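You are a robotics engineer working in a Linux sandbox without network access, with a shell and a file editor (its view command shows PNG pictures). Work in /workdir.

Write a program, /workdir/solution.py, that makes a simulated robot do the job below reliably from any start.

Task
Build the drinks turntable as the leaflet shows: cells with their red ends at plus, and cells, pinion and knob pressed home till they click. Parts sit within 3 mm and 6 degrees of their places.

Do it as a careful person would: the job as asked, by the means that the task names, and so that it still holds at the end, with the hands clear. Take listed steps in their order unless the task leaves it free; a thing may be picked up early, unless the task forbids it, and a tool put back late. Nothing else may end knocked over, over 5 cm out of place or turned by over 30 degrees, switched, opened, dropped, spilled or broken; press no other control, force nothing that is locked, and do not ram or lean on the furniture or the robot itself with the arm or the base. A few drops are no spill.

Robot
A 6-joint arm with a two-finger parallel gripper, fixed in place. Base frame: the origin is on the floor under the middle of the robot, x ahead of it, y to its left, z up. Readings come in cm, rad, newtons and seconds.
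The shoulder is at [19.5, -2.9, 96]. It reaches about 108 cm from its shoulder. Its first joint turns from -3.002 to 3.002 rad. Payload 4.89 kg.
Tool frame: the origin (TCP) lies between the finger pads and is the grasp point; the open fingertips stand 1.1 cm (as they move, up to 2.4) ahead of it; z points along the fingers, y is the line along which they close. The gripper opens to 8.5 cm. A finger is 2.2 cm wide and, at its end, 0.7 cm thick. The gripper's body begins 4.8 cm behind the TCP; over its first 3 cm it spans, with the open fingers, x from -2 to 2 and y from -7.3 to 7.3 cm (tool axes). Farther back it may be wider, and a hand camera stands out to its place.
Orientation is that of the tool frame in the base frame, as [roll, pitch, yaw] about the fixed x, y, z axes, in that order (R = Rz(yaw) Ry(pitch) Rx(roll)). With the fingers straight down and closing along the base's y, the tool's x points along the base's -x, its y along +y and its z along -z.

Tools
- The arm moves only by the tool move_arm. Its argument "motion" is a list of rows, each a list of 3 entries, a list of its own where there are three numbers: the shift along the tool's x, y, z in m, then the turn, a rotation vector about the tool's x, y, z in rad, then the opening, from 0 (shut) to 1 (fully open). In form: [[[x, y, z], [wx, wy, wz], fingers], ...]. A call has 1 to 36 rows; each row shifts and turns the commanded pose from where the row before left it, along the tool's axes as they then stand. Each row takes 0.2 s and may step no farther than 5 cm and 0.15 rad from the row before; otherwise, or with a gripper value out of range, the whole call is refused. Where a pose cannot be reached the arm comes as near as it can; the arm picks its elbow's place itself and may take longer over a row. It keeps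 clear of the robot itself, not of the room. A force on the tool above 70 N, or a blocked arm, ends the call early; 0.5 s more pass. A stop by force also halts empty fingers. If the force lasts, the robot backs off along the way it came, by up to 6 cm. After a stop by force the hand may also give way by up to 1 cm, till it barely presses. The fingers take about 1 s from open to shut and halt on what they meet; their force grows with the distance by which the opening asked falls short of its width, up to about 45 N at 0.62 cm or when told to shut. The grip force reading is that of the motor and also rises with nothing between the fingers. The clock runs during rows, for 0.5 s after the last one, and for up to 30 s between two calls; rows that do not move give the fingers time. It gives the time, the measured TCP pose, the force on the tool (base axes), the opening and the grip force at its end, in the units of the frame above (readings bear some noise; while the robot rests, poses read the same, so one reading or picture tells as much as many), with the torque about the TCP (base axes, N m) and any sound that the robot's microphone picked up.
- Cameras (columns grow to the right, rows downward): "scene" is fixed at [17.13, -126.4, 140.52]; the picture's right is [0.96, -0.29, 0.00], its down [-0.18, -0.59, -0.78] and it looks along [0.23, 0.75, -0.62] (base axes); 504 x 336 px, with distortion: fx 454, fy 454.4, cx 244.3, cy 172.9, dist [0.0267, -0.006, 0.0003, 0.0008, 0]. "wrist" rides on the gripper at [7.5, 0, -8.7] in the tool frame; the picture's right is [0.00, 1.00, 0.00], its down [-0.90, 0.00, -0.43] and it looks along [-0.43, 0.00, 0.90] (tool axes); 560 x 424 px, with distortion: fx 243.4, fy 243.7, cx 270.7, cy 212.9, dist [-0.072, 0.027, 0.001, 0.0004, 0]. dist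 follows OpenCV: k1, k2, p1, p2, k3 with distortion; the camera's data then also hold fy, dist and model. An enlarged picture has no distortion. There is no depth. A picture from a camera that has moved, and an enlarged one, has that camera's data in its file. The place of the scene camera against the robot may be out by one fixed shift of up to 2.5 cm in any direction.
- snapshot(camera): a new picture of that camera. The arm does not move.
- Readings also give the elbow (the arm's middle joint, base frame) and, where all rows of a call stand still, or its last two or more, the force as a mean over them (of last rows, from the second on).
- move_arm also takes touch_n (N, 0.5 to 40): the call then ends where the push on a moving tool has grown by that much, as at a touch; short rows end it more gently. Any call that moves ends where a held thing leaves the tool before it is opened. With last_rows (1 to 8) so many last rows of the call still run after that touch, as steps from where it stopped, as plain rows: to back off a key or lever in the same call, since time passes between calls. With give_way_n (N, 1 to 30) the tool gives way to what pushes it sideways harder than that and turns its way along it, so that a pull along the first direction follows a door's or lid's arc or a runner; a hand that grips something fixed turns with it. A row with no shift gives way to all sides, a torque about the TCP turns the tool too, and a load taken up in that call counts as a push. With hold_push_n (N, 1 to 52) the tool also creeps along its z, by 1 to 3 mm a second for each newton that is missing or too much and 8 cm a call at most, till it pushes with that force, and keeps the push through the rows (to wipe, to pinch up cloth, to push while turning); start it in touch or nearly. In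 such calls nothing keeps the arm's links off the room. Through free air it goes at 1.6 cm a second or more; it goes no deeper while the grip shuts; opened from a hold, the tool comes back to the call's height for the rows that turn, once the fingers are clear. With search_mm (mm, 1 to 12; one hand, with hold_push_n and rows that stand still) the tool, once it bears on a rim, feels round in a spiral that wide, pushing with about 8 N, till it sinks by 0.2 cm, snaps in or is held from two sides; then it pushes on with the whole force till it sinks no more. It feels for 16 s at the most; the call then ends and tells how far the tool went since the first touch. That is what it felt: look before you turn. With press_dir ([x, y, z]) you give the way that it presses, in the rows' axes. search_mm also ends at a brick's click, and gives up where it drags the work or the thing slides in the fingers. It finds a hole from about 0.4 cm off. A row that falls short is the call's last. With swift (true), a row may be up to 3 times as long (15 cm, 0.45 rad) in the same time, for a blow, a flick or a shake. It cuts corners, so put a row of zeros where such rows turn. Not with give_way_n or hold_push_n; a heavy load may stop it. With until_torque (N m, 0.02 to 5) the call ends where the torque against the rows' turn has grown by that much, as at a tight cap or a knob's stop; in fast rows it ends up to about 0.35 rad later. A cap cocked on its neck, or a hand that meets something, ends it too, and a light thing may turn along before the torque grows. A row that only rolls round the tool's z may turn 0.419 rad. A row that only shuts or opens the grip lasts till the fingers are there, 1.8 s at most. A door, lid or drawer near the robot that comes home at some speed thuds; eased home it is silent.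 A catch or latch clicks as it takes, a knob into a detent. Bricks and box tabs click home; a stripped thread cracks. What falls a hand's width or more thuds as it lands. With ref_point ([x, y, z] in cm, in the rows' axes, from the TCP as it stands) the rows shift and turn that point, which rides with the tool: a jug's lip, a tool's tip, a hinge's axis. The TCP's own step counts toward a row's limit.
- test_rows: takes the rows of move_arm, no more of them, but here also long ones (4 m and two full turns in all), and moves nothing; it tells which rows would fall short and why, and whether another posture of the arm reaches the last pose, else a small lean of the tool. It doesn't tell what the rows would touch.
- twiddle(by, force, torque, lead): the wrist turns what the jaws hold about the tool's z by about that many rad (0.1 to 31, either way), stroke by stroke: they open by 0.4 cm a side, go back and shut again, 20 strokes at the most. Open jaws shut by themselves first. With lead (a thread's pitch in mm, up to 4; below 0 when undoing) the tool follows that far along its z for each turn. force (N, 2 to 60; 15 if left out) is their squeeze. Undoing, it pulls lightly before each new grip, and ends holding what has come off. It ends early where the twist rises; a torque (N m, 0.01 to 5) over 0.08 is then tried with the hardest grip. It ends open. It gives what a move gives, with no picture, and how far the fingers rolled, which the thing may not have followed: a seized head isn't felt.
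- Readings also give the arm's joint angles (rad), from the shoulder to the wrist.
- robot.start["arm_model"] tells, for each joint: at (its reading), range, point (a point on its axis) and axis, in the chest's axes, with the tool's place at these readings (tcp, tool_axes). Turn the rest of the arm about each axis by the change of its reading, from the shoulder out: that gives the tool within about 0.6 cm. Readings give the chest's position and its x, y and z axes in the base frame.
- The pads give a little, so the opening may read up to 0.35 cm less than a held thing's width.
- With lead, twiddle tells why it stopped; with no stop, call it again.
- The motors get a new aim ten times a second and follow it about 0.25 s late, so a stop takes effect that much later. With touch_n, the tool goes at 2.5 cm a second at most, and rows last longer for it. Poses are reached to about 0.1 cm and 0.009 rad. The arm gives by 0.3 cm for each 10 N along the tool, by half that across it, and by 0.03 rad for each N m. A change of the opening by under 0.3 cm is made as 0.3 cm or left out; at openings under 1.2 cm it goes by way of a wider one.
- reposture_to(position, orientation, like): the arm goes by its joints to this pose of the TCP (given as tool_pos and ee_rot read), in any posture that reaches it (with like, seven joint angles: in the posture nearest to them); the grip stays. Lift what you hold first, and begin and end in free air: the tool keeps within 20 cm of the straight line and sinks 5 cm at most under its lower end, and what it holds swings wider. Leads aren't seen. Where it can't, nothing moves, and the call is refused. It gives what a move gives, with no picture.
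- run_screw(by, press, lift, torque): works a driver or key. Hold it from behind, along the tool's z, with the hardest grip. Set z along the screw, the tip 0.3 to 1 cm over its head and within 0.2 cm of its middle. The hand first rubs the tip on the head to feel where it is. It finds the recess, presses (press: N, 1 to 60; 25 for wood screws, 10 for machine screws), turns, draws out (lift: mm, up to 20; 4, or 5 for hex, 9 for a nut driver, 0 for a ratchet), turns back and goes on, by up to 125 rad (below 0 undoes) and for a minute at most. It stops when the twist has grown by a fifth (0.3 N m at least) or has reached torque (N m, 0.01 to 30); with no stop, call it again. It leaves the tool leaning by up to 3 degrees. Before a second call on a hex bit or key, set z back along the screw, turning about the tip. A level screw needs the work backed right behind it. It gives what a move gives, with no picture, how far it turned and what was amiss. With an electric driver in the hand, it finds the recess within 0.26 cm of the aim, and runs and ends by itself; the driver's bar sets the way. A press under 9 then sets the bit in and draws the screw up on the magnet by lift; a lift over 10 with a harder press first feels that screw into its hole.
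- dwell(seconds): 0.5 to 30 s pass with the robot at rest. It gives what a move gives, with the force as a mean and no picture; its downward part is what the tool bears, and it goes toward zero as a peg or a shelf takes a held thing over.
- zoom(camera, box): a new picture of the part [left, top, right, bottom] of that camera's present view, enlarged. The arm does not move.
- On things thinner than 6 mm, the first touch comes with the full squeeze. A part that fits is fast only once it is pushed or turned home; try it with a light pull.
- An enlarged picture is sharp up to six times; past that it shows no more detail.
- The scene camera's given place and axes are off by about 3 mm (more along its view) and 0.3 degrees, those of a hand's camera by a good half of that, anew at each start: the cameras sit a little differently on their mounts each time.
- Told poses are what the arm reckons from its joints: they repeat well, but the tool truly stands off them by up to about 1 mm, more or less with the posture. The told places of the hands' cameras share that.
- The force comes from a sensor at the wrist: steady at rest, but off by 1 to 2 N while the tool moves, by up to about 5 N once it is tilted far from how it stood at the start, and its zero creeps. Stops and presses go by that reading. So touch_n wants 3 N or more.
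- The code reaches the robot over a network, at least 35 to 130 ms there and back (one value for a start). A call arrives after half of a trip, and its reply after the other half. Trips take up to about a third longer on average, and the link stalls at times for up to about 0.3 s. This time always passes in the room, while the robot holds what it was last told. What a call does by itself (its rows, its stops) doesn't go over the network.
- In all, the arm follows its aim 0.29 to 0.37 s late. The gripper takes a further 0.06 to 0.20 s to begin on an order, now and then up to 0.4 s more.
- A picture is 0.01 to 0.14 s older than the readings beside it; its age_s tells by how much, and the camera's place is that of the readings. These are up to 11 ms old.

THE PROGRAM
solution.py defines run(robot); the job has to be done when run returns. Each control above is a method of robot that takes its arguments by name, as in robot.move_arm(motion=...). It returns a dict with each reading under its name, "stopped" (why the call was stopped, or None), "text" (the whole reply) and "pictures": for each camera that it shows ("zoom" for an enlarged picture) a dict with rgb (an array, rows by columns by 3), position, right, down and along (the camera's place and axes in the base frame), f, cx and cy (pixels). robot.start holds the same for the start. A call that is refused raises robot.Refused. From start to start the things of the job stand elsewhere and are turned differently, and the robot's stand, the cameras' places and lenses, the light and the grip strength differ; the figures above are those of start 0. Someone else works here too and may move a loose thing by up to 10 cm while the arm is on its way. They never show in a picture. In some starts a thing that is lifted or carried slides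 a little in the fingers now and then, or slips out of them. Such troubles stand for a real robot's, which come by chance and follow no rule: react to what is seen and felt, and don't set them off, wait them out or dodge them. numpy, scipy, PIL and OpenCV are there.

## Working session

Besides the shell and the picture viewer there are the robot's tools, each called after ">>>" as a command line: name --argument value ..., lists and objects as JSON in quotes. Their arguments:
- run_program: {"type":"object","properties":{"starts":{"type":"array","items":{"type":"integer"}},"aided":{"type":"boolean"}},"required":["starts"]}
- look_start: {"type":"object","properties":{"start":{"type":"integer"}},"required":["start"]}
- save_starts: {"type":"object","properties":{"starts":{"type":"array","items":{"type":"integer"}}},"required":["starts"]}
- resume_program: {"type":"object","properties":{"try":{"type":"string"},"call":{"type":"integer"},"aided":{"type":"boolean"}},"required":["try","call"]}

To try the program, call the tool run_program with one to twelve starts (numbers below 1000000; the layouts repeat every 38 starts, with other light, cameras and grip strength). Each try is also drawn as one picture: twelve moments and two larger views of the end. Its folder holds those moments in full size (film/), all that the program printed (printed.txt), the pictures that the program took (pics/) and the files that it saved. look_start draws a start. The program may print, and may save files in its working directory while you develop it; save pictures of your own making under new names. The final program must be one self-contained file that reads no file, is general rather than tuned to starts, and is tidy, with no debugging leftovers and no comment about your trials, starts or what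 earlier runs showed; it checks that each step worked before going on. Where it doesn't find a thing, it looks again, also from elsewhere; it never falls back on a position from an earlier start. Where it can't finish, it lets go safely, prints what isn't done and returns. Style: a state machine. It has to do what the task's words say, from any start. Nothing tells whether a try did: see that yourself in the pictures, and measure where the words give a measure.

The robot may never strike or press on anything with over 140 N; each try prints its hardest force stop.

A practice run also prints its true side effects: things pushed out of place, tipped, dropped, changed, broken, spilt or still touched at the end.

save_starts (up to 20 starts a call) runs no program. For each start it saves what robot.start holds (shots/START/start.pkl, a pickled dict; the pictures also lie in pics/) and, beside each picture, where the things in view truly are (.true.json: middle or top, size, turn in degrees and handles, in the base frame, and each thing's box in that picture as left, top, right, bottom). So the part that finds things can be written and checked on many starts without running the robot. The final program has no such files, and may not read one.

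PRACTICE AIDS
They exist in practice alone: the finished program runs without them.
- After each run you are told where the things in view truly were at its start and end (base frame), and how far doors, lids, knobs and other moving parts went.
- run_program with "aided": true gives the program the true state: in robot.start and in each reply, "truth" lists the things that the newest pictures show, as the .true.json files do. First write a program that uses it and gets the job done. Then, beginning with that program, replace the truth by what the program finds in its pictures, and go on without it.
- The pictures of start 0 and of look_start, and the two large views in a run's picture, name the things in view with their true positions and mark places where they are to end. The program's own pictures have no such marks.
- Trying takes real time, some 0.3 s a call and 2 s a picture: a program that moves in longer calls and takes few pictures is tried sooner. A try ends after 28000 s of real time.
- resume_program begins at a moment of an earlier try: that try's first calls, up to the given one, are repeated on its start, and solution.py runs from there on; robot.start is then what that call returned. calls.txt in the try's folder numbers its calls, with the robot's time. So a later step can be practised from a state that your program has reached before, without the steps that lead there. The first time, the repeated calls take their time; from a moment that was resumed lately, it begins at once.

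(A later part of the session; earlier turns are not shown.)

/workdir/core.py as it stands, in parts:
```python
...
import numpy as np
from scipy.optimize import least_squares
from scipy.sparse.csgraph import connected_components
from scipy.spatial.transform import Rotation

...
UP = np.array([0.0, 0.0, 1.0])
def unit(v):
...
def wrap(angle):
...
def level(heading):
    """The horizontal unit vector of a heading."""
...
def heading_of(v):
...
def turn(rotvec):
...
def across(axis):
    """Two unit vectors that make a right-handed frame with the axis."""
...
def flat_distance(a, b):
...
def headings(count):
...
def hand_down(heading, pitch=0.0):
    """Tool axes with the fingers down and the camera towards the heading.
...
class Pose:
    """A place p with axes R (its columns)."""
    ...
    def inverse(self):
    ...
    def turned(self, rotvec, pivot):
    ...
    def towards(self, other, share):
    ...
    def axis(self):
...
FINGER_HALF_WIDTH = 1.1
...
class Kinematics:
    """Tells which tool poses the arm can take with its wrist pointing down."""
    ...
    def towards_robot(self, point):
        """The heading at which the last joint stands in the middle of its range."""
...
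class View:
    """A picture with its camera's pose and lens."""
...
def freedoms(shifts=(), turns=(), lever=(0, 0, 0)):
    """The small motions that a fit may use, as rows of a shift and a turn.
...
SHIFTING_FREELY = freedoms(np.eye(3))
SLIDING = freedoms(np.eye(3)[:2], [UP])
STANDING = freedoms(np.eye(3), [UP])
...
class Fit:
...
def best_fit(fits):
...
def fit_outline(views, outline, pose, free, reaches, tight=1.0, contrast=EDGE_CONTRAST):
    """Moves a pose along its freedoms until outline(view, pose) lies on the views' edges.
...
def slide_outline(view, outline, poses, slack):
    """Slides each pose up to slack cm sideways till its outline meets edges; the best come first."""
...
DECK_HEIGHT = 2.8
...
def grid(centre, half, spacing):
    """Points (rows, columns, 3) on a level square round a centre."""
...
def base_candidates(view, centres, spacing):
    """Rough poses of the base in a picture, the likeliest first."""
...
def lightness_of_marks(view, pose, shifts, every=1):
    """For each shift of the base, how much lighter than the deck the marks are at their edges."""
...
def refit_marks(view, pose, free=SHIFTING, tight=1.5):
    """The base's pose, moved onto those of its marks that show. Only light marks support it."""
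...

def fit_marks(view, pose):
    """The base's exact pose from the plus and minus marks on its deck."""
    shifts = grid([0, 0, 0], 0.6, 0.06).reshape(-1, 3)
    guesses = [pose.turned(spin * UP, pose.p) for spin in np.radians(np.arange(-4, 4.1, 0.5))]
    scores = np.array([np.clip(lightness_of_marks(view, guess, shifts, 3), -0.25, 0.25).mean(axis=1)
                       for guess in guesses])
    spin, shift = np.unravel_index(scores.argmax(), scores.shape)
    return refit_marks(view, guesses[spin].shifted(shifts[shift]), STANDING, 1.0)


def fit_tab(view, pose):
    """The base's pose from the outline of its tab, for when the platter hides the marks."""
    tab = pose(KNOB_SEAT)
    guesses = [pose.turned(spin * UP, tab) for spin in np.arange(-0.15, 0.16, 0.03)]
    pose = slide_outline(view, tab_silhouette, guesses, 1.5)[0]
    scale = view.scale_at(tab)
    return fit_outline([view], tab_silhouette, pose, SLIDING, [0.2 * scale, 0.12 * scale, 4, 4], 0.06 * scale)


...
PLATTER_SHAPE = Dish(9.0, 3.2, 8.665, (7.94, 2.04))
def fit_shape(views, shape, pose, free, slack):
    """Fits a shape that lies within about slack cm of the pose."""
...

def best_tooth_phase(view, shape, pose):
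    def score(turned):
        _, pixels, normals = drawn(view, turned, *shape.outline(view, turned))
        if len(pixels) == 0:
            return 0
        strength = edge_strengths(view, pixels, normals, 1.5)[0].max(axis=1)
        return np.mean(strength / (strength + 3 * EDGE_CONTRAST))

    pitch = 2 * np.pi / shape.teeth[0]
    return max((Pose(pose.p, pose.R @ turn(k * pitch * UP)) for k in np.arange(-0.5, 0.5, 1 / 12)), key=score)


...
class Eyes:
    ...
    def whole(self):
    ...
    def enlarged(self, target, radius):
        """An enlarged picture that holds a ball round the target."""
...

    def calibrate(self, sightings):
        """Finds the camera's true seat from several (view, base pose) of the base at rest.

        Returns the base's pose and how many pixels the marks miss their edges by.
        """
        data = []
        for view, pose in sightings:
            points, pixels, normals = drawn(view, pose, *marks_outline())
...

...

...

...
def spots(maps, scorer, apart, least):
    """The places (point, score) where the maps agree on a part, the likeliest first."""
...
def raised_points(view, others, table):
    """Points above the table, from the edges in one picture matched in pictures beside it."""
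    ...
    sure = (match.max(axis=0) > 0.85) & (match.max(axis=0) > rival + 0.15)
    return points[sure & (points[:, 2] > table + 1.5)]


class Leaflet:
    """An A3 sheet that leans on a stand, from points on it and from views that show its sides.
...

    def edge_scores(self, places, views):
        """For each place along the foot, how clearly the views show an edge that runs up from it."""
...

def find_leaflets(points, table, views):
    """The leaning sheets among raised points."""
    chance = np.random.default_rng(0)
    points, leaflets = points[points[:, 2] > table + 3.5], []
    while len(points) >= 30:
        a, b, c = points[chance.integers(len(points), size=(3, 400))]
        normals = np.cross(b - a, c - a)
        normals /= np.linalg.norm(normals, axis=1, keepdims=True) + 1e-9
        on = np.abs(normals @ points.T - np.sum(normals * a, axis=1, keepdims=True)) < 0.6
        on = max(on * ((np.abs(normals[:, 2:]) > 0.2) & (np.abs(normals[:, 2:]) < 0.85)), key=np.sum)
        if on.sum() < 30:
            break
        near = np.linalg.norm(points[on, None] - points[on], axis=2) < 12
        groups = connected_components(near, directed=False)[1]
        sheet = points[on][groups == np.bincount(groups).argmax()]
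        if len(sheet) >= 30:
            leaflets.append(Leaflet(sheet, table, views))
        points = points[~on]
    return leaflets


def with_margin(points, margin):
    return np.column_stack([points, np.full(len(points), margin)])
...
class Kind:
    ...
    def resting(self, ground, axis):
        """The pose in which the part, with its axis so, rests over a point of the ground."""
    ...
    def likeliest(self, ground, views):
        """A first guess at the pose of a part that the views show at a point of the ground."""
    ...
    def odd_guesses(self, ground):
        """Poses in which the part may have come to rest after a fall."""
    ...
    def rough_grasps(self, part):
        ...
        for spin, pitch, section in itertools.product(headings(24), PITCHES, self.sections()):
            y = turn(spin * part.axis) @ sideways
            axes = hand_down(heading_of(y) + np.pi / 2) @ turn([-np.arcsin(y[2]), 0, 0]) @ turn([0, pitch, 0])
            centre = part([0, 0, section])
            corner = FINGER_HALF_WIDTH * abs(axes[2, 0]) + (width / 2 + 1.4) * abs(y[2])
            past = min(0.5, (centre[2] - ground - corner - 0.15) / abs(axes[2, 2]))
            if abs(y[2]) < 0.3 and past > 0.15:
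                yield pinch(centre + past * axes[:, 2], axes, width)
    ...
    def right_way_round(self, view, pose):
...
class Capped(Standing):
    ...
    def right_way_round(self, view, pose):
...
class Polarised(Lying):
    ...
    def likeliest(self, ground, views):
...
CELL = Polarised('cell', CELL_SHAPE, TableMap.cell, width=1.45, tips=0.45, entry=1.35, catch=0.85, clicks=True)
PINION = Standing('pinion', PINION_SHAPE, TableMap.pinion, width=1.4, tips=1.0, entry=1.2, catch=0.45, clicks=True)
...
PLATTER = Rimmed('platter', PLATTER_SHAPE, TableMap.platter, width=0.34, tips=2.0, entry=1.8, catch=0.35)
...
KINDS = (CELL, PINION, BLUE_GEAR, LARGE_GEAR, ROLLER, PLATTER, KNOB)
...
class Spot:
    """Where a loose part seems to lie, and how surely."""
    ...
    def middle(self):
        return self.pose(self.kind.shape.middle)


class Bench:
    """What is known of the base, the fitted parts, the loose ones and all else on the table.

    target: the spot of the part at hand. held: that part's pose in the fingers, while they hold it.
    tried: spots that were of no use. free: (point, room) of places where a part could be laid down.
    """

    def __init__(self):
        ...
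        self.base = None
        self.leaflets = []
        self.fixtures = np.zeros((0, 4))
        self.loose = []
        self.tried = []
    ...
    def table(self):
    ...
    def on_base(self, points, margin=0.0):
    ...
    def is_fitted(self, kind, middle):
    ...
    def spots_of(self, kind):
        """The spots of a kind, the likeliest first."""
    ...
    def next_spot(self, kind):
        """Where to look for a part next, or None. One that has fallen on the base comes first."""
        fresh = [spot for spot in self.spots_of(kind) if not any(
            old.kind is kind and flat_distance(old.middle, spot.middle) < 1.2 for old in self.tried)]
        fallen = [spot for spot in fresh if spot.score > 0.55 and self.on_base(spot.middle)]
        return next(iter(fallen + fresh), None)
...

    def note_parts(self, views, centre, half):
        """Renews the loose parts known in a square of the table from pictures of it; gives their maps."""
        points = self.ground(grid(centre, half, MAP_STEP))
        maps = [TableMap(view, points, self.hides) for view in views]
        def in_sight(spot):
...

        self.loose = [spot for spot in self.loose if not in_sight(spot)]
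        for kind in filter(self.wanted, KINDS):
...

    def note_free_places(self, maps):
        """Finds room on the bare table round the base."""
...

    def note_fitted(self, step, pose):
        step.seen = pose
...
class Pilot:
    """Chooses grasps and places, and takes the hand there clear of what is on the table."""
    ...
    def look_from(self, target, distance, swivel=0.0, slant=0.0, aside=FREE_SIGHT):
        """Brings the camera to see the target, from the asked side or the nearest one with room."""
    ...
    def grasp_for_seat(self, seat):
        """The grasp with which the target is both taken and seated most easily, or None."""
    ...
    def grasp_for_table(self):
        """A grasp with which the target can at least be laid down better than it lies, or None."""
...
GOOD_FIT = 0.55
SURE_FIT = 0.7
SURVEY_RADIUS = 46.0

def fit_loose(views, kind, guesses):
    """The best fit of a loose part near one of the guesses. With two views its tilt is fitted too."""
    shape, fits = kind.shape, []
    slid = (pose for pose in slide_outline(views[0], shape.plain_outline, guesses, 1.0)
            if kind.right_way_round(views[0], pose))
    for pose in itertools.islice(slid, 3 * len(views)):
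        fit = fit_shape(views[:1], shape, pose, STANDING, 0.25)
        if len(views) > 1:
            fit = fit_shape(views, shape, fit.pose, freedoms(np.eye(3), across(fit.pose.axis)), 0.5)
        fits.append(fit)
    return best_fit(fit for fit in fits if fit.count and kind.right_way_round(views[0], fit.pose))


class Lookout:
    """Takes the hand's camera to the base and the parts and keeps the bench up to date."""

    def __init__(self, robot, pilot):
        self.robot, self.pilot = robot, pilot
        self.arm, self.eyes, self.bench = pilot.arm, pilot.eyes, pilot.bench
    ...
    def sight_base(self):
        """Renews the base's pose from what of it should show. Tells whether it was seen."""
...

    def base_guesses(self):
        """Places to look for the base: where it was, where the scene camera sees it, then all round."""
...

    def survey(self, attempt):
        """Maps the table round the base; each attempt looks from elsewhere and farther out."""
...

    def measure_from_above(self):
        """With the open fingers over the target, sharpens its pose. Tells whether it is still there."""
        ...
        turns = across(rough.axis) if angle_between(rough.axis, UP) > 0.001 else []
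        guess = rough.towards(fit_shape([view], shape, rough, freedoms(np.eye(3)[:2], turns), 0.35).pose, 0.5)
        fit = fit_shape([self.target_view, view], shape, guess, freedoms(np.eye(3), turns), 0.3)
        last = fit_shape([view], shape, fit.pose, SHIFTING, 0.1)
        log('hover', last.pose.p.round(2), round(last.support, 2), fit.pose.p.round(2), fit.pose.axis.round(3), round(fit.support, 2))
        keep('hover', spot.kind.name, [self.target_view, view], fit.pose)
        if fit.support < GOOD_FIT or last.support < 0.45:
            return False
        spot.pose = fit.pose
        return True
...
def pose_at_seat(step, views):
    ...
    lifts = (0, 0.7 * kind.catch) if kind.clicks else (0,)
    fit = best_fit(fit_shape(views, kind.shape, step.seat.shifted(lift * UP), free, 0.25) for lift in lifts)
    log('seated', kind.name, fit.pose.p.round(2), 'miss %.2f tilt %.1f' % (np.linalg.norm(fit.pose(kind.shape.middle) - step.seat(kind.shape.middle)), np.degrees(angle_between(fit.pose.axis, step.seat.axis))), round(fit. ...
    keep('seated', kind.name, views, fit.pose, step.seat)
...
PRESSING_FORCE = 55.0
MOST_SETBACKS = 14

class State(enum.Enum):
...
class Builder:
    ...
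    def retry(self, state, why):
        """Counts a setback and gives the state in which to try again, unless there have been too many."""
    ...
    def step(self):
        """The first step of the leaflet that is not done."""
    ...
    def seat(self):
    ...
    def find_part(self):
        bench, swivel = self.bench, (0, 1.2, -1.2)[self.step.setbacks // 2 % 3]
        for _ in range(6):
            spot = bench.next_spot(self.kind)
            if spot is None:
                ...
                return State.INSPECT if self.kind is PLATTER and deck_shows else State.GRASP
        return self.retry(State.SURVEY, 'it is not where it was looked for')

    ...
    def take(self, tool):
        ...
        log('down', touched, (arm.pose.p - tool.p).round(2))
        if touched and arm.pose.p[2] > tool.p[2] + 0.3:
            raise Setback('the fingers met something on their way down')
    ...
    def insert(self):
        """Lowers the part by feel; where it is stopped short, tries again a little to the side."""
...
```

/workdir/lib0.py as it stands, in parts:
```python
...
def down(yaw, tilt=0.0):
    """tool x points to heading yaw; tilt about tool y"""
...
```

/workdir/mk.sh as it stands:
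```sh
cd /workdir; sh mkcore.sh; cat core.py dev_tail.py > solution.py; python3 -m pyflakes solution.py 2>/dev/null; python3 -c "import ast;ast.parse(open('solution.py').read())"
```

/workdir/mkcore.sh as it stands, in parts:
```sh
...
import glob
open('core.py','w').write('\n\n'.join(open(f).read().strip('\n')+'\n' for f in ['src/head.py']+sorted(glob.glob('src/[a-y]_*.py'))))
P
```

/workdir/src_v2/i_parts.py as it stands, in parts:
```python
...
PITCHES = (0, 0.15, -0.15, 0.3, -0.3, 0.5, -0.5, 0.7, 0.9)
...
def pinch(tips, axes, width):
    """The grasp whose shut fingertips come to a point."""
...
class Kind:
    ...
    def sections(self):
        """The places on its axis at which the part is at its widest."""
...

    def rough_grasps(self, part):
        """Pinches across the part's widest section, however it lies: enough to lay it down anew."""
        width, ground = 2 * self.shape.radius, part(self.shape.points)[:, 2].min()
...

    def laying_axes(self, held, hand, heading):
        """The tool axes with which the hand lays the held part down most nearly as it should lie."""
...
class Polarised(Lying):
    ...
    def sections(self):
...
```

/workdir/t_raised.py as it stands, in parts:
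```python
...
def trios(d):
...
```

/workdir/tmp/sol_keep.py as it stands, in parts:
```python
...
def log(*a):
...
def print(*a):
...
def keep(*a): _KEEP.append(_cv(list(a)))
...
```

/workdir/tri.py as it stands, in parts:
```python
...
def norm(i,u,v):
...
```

View /workdir/tmp/a.png

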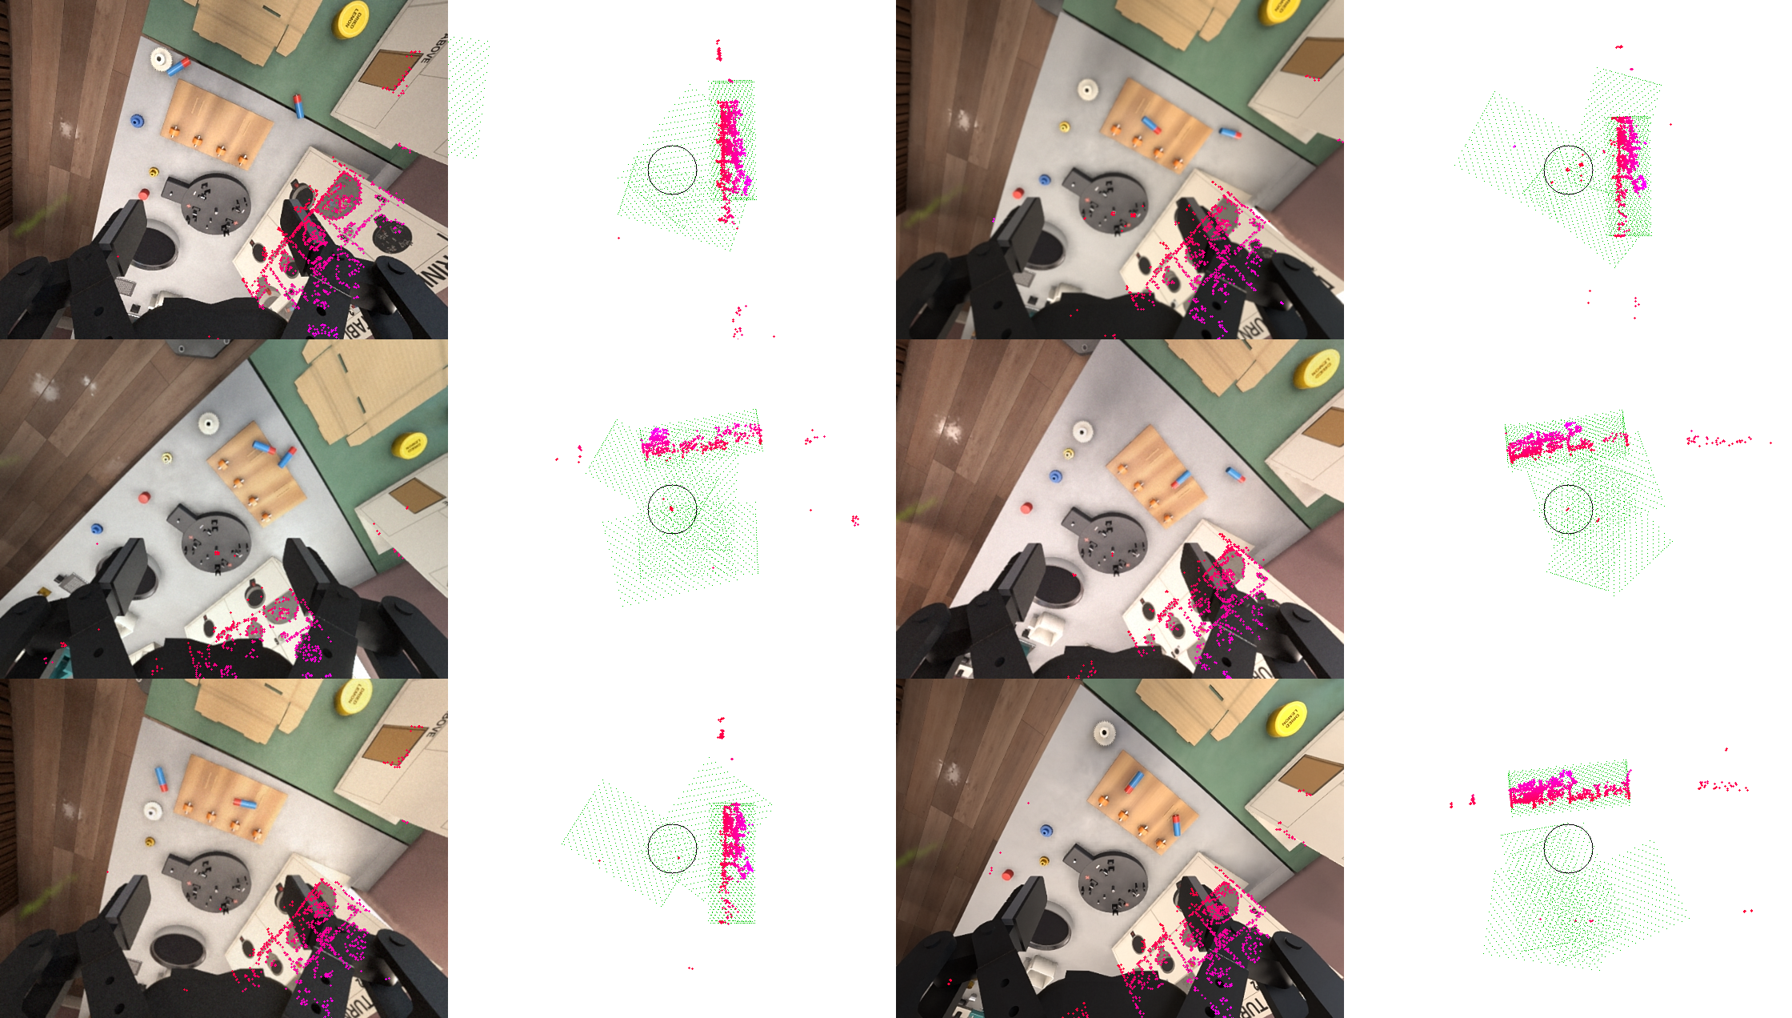

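```bash
cd /workdir && python3 - <<'E'
def sub(p,a,b,n=1):
    s=open(p).read(); assert s.count(a)>=1,(p,a); assert n==0 or s.count(a)==n,(p,a,s.count(a)); open(p,'w').write(s.replace(a,b))
def between(p,a,b,new):
    s=open(p).read(); i=s.index(a); j=s.index(b,i); open(p,'w').write(s[:i]+new+s[j:])

# ---- room
p='src/h_room.py'
between(p,'class Leaflet:','    def edge_scores','''def clustered(points):
    """Those of the points that have a few others close by."""
    return points[KDTree(points).query_ball_point(points, 2.5, return_length=True) > 3]


class Leaflet:
    """An A3 sheet that leans on a stand, from points in its plane and views that show its sides.

    Its frame: the origin is the middle of its foot, y runs up the sheet and z faces the reader.
    """

    HALF_WIDTH, LENGTH, LEAN = 21.0, 31.5, np.radians(30)

    def __init__(self, points, table, views):
        def offsets(heading):
            return points @ hand_down(heading, self.LEAN)[:, 0]

        facing = min(headings(720), key=lambda heading: np.var(offsets(heading)))
        normal, along = hand_down(facing, self.LEAN)[:, 0], level(facing + np.pi / 2)
        upward, middle = np.cross(normal, along), points.mean(axis=0)
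        self.frame = Pose(middle - upward * (middle[2] - table) / upward[2],
                          np.column_stack([along, upward, normal]))
        shifts = np.arange(-30, 30, 0.25)
        inside = np.sum(np.abs((points - middle) @ along - shifts[:, None]) < self.HALF_WIDTH + 0.5, axis=1)
        edges = sum(self.edge_scores(shifts + side * self.HALF_WIDTH, views) for side in (1, -1))
        self.frame = self.frame.shifted(shifts[np.argmax(edges + 4 * inside / inside.max())] * along)

    def holds(self, points, thickness):
        x, _, z = self.frame.inverse()(points).T
        return (np.abs(x) < self.HALF_WIDTH + 1) & (np.abs(z) < thickness)

''')
between(p,'def find_leaflets','def with_margin','''def find_leaflets(points, table, views):
    """The leaflets among raised points."""
    normals = np.array([hand_down(heading, Leaflet.LEAN)[:, 0] for heading in headings(180)])
    leaflets = []
    while len(points) >= 30:
        offsets = normals @ points.T
        slabs = np.round((offsets - offsets.min()) / 0.3).astype(int)
        votes = uniform_filter1d([np.bincount(row, minlength=slabs.max() + 1) * 1.0 for row in slabs], 5)
        normal, slab = np.unravel_index(votes.argmax(), votes.shape)
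        sheet = clustered(points[np.abs(slabs[normal] - slab) <= 2])
        if len(sheet) < 30 or np.ptp(sheet[:, 2]) < 4:
            break
        rough = Leaflet(sheet, table, views)
        leaflets.append(Leaflet(points[rough.holds(points, 0.8)], table, views))
        points = points[~rough.holds(points, 3.0)]
    return leaflets


''')
sub(p,'return points[sure & (points[:, 2] > table + 1.5)]','return points[sure & (points[:, 2] > table + 4.5)]')
sub('src/head.py','from scipy.optimize import least_squares\nfrom scipy.sparse.csgraph import connected_components\n','from scipy.ndimage import uniform_filter1d\nfrom scipy.optimize import least_squares\nfrom scipy.spatial import KDTree\n')

# ---- bench
p='src/j_bench.py'
sub(p,'''        self.leaflets = []
        self.fixtures = np.zeros((0, 4))
''','''        self.stations = []
        self.leaflets = []
        self.fixtures = np.zeros((0, 4))
''')
sub(p,'''    tried: spots that were of no use. free: (point, room) of places where a part could be laid down.
''','''    tried: spots that were of no use. free: (point, room) of places where a part could be laid down.
    stations: the places that were looked at from high up, each with a view and the raised points seen.
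''')
sub(p,'''    def note_parts(self, views, centre, half):
        """Renews the loose parts known in a square of the table from pictures of it; gives their maps."""
''','''    def is_surveyed(self, point):
        return any(flat_distance(place, point) < 13 for place, _, _ in self.stations)

    def note_fixtures(self):
        """Works out from the stations what stands up from the table."""
        _, views, raised = zip(*self.stations)
        raised = np.vstack(raised)
        raised = clustered(raised[~self.on_base(raised, 1.0)])
        self.leaflets = find_leaflets(raised, self.table, views)
        self.fixtures = with_margin(np.vstack([raised] + [leaflet.points() for leaflet in self.leaflets]), 0.8)

    def note_parts(self, views, centre, half):
        """Renews the loose parts known in a square of the table from pictures of it; gives their maps.

        A spot that no longer shows may only be in glare, so its score fades by degrees.
        """
''')
between(p,'        self.loose = [spot for spot in self.loose if not in_sight(spot)]','    def note_free_places','''        found = [Spot(kind, kind.likeliest(ground, views), score) for kind in filter(self.wanted, KINDS)
                 for ground, score in spots(maps, kind.scorer, max(2.2, kind.shape.radius), 0.25)]
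        found = [spot for spot in found if in_sight(spot) and not self.is_fitted(spot.kind, spot.middle)]
        for spot in filter(in_sight, self.loose):
            spot.score *= 0 if any(spot.is_at(other, 2.0) for other in found) else 0.55
        self.loose = [spot for spot in self.loose if spot.score > 0.2] + found
        return maps

''')
sub(p,'''        return self.pose(self.kind.shape.middle)
''','''        return self.pose(self.kind.shape.middle)

    def is_at(self, other, within):
        return self.kind is other.kind and flat_distance(self.middle, other.middle) < within
''')
sub(p,'''        fresh = [spot for spot in self.spots_of(kind) if not any(
            old.kind is kind and flat_distance(old.middle, spot.middle) < 1.2 for old in self.tried)]
''','''        fresh = [spot for spot in self.spots_of(kind) if not any(spot.is_at(old, 1.2) for old in self.tried)]
''')

# ---- base marks
p='src/d_base.py'
between(p,'def fit_marks','def fit_tab','''def fit_marks(view, pose):
    """The base's exact pose from the plus and minus marks on its deck."""
    shifts, sight = grid([0, 0, 0], 0.6, 0.06).reshape(-1, 3), unit(view.camera.p - pose.p)
    fit = Fit(pose, 0.0, 0)
    for lift in (0, 0.5, -0.5, 1.0, -1.0):
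        guesses = [pose.turned(spin * UP, pose.p).shifted(lift * sight) for spin in np.arange(-0.07, 0.071, 0.00875)]
        scores = np.array([np.clip(lightness_of_marks(view, guess, shifts, 3), -0.25, 0.25).mean(axis=1)
                           for guess in guesses])
        spin, shift = np.unravel_index(scores.argmax(), scores.shape)
        fit = best_fit([fit, refit_marks(view, guesses[spin].shifted(shifts[shift]), STANDING, 1.0)])
        if fit.support > 0.8:
            break
    return fit


''')

# ---- shapes: restarts
p='src/e_shapes.py'
sub(p,'def best_tooth_phase','''def refit_shape(views, shape, fit, free):
    """A fit or, where it has caught on the wrong edges, a better one from starts round about it."""
    start = fit.pose
    for heading in headings(6):
        if fit.count and fit.support < 0.8:
            fit = best_fit([fit, fit_shape(views, shape, start.shifted(0.17 * level(heading)), free, 0.15)])
    return fit


def best_tooth_phase''')

# ---- lookout
p='src/l_lookout.py'
between(p,'def fit_loose','class Lookout','''def fit_loose(views, kind, guesses):
    """The best fit of a loose part near one of the guesses. With two views its tilt is fitted too."""
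    shape, fits = kind.shape, []

    def free(pose):
        return STANDING if len(views) == 1 else freedoms(np.eye(3), across(pose.axis))

    slid = (pose for pose in slide_outline(views[0], shape.plain_outline, guesses, 1.0)
            if kind.right_way_round(views[0], pose))
    for pose in itertools.islice(slid, 4 * len(views) - 1):
        fit = fit_shape(views[:1], shape, pose, STANDING, 0.25)
        fits.append(fit if len(views) == 1 else fit_shape(views, shape, fit.pose, free(fit.pose), 0.5))
    fits = sorted((fit for fit in fits if fit.count), key=lambda fit: -fit.support)[:len(views)]
    fits = [refit_shape(views, shape, fit, free(fit.pose)) for fit in fits]
    return best_fit(fit for fit in fits if kind.right_way_round(views[0], fit.pose))


''')
between(p,'    def base_guesses','    def calibrate','''    def outlines_of_base(self, place, distance, slant=0.0):
        """Looks at a place and gives the poses near it in which the base's outline shows."""
        self.pilot.look_from(place, distance, slant=slant)
        view = self.eyes.whole()
        for rough in base_candidates(view, grid(place, 22, 0.4).reshape(-1, 3), 0.4)[:2]:
            fit = fit_outline([view], base_silhouette, rough, SLIDING, [6, 4, 2, 2])
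            log('outline', fit.pose.p.round(1), round(fit.support, 2))
            if fit.support > 0.4:
                yield fit.pose

    def base_guesses(self):
        """Where the base was, then where it shows from afar: the scene camera's way first, then all round."""
        if self.bench.base is not None:
            yield self.bench.base.p
        origin = self.arm.kinematics.origin * [1, 1, 0] + (self.bench.table + DECK_HEIGHT) * UP
        middle = heading_of(np.array(self.robot.start['tool_pos']) - origin)
        centres = grid(origin, 100, 1.0).reshape(-1, 3)
        distances = np.linalg.norm(centres - origin, axis=1)
        centres = centres[(np.abs(distances - 72) < 28) & ((centres - origin) @ level(middle) > 0.3 * distances)]
        scene = View(self.robot.snapshot(camera='scene')['pictures']['scene'])
        bearings = [heading_of(pose.p - origin) for pose in base_candidates(scene, centres, 1.0)[:2]]
        for bearing in bearings + [middle + offset for offset in (0, 0.45, -0.45, 0.9, -0.9)]:
            if abs(wrap(bearing)) < 2.6:
                yield from (pose.p for pose in self.outlines_of_base(origin + 75 * level(bearing), 48, 0.4))

    def find_base(self):
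        """Looks in one place after another till the base is seen. Tells whether it was."""
        bench = self.bench
        for guess in self.base_guesses():
            for pose in self.outlines_of_base(guess, 40):
                known, bench.base = bench.base, pose
                if self.sight_base():
                    return True
                bench.base = known
        return False

''')
between(p,'    def survey','    def measure_from_above','''    def station(self, place, swivel):
        """Takes three pictures from high over a place, to see what stands up there. Gives two of them."""
        inward = self.arm.kinematics.towards_robot(place) + swivel
        views = []
        for shift in (np.zeros(3), 5 * level(inward + np.pi / 2), 5 * level(inward)):
            self.pilot.look_from(place + shift, 45, swivel, aside=0.25)
            views.append(self.eyes.whole())
        self.bench.stations.append((place, views[0], raised_points(views[0], views[1:], self.bench.table)))
        return views[:2]

    def survey(self, attempt):
        """Maps the table round the base; each attempt looks from elsewhere and farther out."""
        bench = self.bench
        centre = bench.base.p - DECK_HEIGHT * UP
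        inward = level(self.arm.kinematics.towards_robot(centre))
        bench.stations, bench.tried = [], []
        views = [view for along in np.array([-15, 2, 19]) + 9 * (attempt % 2)
                 for view in self.station(centre + along * inward, (0, 0.5, -0.5)[attempt % 3])]
        bench.note_fixtures()
        bench.note_free_places(bench.note_parts(views, centre, SURVEY_RADIUS + 4 * min(attempt, 4)))
        log('survey', len(bench.leaflets), len(bench.free), [(s.kind.name, round(s.score, 2)) for s in bench.loose if s.score > 0.45])
        keep('survey', '', views, [s[2] for s in bench.stations], bench.base)

    def look_round(self, point, swivel):
        """Maps the table round a point."""
        place = np.r_[point[:2], self.bench.table]
        views = self.station(place, swivel)
        self.bench.note_fixtures()
        self.bench.note_parts(views, place, 24)
        log('round', place.round(1), [(l.frame.p[:2].round(1).tolist(), round(np.degrees(l.frame.heading))) for l in self.bench.leaflets], [(s.kind.name, round(s.score, 2)) for s in self.bench.loose if s.score > 0.45])
        keep('round', '', views, self.bench.stations[-1][2], self.bench.base, self.bench.fixtures)

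    def identify(self, spot, swivel):
        """Looks closely at a spot. Makes the part there the target and tells whether there is one."""
        bench, kind, shape = self.bench, spot.kind, spot.kind.shape
        distance = max(21, 3.1 * shape.radius)
        self.pilot.look_from(spot.middle, distance, swivel, aside=0.1)
        bench.note_parts([self.eyes.whole()], spot.middle, shape.size + 15)
        anew = [other for other in bench.spots_of(kind) if other is not spot and other.is_at(spot, 2.0)]
        spot = next(iter(anew), spot)
        ground = bench.ground(spot.middle)
        views = [self.eyes.enlarged(spot.middle, shape.size + 1.3)]
        fit = fit_loose(views, kind, kind.guesses(ground))
        log('identify', kind.name, spot.middle.round(1), round(spot.score, 2), len(anew), fit.pose and fit.pose.p.round(2), round(fit.support, 2), fit.count)
        if fit.support < SURE_FIT and (anew or kind is PINION):
            self.pilot.look_from(spot.middle, distance, swivel, slant=0.45, aside=0.1)
            views.append(self.eyes.enlarged(spot.middle, shape.size + 1.3))
            fit = fit_loose(views, kind, kind.odd_guesses(ground))
            log('!! odd', kind.name, fit.pose and (fit.pose.p.round(2), fit.pose.axis.round(2)), round(fit.support, 2), fit.count)
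        keep('identify', kind.name, views, fit.pose, ground)
        if fit.support < GOOD_FIT or bench.is_fitted(kind, fit.pose(shape.middle)):
            return False
        sight = fit.pose.p - views[0].camera.p
        sunk = max(0.0, bench.table - fit.pose(shape.points)[:, 2].min())
        bench.note_target(Spot(kind, fit.pose.shifted(sunk * sight / sight[2]), 1.0))
        self.target_view = views[0]
        return True

''')
sub(p,'''        guess = rough.towards(fit_shape([view], shape, rough, freedoms(np.eye(3)[:2], turns), 0.35).pose, 0.5)
        fit = fit_shape([self.target_view, view], shape, guess, freedoms(np.eye(3), turns), 0.3)
''','''        guess = rough.towards(fit_shape([view], shape, rough, freedoms(np.eye(3)[:2], turns), 0.35).pose, 0.5)
        views, free = [self.target_view, view], freedoms(np.eye(3), turns)
        sight = unit(self.target_view.camera.p - rough.p)
        fit = fit_shape(views, shape, guess, free, 0.3)
        for lift in (0, -0.25, 0.25, -0.5, 0.5):
            if fit.support < 0.85:
                fit = best_fit([fit, fit_shape(views, shape, rough.shifted(lift * sight), free, 0.15)])
''')
sub(p,'''    fit = best_fit(fit_shape(views, kind.shape, step.seat.shifted(lift * UP), free, 0.25) for lift in lifts)
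''','''    starts = [step.seat.shifted(lift * UP) for lift in lifts]
    shifted = best_fit(fit_shape(views, kind.shape, start, SHIFTING_FREELY, 0.25) for start in starts)
    fit = best_fit(fit_shape(views, kind.shape, start, free, slack)
                   for start, slack in ((shifted.pose, 0.15), (starts[-1], 0.25)))
''')
sub('src/j_bench.py','    def note_fitted(','''    def note_target(self, spot):
        self.target = spot
        self.loose = [other for other in self.loose if not other.is_at(spot, 1.4)] + [spot]

    def note_fitted(''')

# ---- builder
p='src/m_builder.py'
sub(p,'MOST_SETBACKS = 14','MOST_SETBACKS = 24')
between(p,'        for _ in range(6):\n            spot = bench.next_spot','        return self.retry(State.SURVEY','''        for _ in range(8):
            spot = bench.next_spot(self.kind)
            if spot is None:
                break
            if not bench.is_surveyed(spot.middle):
                self.lookout.look_round(spot.middle, 0)
                continue
            likely = spot.score > 0.6
            if self.lookout.identify(spot, swivel):
                deck_shows = not bench.on_base(bench.target.middle, PLATTER_SHAPE.radius - 1)
                return State.INSPECT if self.kind is PLATTER and deck_shows else State.GRASP
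            bench.tried.append(spot)
            if likely:
                self.lookout.look_round(spot.middle, swivel / 2)
''')
sub(p,"if touched and arm.pose.p[2] > tool.p[2] + 0.3:","if touched and arm.pose.p[2] > tool.p[2] + (0.3 if self.fit_to_seat else 0.55):")

# ---- parts
p='src/i_parts.py'
sub(p,'''            y = turn(spin * part.axis) @ sideways
''','''            y = turn(spin * part.axis) @ sideways
            if abs(y[2]) > 0.3:
                continue
''')
sub(p,'if abs(y[2]) < 0.3 and past > 0.15:','if past > 0.15:')
E
sh mk.sh; python3 -c "
from core import *
print(hand_down(0,np.radians(30))[:,0])"
```

```text
[0.8660254 0.        0.5      ]
```

```bash
cd /workdir && sed -i 's/if fit.support < SURE_FIT and (anew or kind is PINION):/if fit.support < SURE_FIT and anew:/' src/l_lookout.py && sh mk.sh && cat > t_near.py <<'E'
import sys,glob,time; sys.path.insert(0,'/workdir')
import core; core.log=core.keep=lambda *a:None
from devtools import *
from t_raised import trios
from types import SimpleNamespace as NS
d='runs/024_start24'; T,B=trios(d); s=start(24)
b=Bench(); b.base=B
b.stations=[(t[0].camera.p,t[0],raised_points(t[0],t[1:],74.0)) for t in T]
t0=time.time(); b.note_fixtures(); print(time.time()-t0,[(l.frame.p.round(1),np.degrees(l.frame.heading)) for l in b.leaflets],len(b.fixtures))
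arm=NS(kinematics=Kinematics(s)); P=Pilot(arm,None,b)
L=b.leaflets[0]; side=L.frame.p[1]+21; foot=L.frame.p[0]
for gap in (1.5,2.5,4,6):
  for back in (0,4,8,12):
    row=[]
    for yaw in (0,0.6,np.pi/2,2.5):
        ext=2.5*abs(np.sin(yaw))
        b.target=Spot(CELL,CELL.resting(np.array([foot+back,side+gap+ext,74]),level(yaw)),1); b.loose=[b.target]
        g=P.grasp_for_seat(B@b.steps[0].seat); r='S' if g else None
        if not g: g=P.grasp_for_table(); r='t' if g else '-'
        row.append(r)
    print(gap,back,row)
E
time python3 t_near.py
```

```text
0.3033604621887207 [(array([ 62. , -62.4,  74.1]), np.float64(-89.50000000000004))] 3151
1.5 0 ['t', '-', 'S', 't']
1.5 4 ['-', '-', 'S', 't']
1.5 8 ['-', '-', 'S', '-']
1.5 12 ['-', '-', 'S', '-']
2.5 0 ['t', '-', 'S', 'S']
2.5 4 ['-', '-', 'S', 't']
2.5 8 ['-', '-', 'S', 't']
2.5 12 ['-', 't', 'S', '-']
4 0 ['t', 't', 'S', 'S']
4 4 ['-', '-', 'S', 'S']
4 8 ['-', '-', 'S', 't']
4 12 ['-', 't', 'S', '-']
6 0 ['S', 'S', 'S', 'S']
6 4 ['t', 't', 'S', 'S']
6 8 ['-', 't', 'S', 'S']
6 12 ['-', 't', 'S', 't']
real	0m38.827s
user	0m37.731s
sys	0m1.606s
```

```bash
cd /workdir && cat > ed.py <<'E'
def sub(p,a,b,n=1):
    s=open(p).read(); assert s.count(a)>=1,(p,a); assert n==0 or s.count(a)==n,(p,a,s.count(a)); open(p,'w').write(s.replace(a,b))
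def between(p,a,b,new):
    s=open(p).read(); i=s.index(a); j=s.index(b,i); open(p,'w').write(s[:i]+new+s[j:])
E
python3 - <<'E'
from ed import *
p='src/i_parts.py'
between(p,'    def rough_grasps(self, part):\n        """Pinches','    def laying_axes','''    def spans(self, part):
        """The level lines (middle, direction, width) across the part's widest section, or end to end."""
        shape, sideways = self.shape, level(heading_of(part.axis) + np.pi / 2)
        spans = [(part([0, 0, section]), turn(spin * part.axis) @ sideways, 2 * shape.radius)
                 for spin, section in itertools.product(headings(24), self.sections())]
        spans += [(part(shape.middle), side * part.axis, shape.top - shape.bottom) for side in (1, -1)]
        return [span for span in spans if abs(span[1][2]) < 0.27]

    def rough_grasps(self, part):
        """Pinches on the part however it lies: enough to lay it down anew."""
        ground = part(self.shape.points)[:, 2].min()
        for (centre, y, width), pitch in itertools.product(self.spans(part), PITCHES):
            axes = hand_down(heading_of(y) + np.pi / 2) @ turn([-np.arcsin(y[2]), 0, 0]) @ turn([0, pitch, 0])
            corner = FINGER_HALF_WIDTH * abs(axes[2, 0]) + (width / 2 + 1.4) * abs(y[2])
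            past = min(0.5, (centre[2] - ground - corner - 0.15) / abs(axes[2, 2]))
            if past > 0.15:
                yield pinch(centre + past * axes[:, 2], axes, width)

''')
E
sh mk.sh; time python3 t_near.py
```

```text
0.30022335052490234 [(array([ 62. , -62.4,  74.1]), np.float64(-89.50000000000004))] 3151
1.5 0 ['t', 't', 'S', 't']
1.5 4 ['-', '-', 'S', 't']
1.5 8 ['-', '-', 'S', '-']
1.5 12 ['-', '-', 'S', '-']
2.5 0 ['t', 't', 'S', 'S']
2.5 4 ['t', '-', 'S', 't']
2.5 8 ['t', '-', 'S', 't']
2.5 12 ['t', 't', 'S', '-']
4 0 ['t', 't', 'S', 'S']
4 4 ['t', 't', 'S', 'S']
4 8 ['t', '-', 'S', 't']
4 12 ['t', 't', 'S', 't']
6 0 ['S', 'S', 'S', 'S']
6 4 ['t', 't', 'S', 'S']
6 8 ['t', 't', 'S', 'S']
6 12 ['t', 't', 'S', 't']
real	0m40.563s
user	0m39.562s
sys	0m1.473s
```

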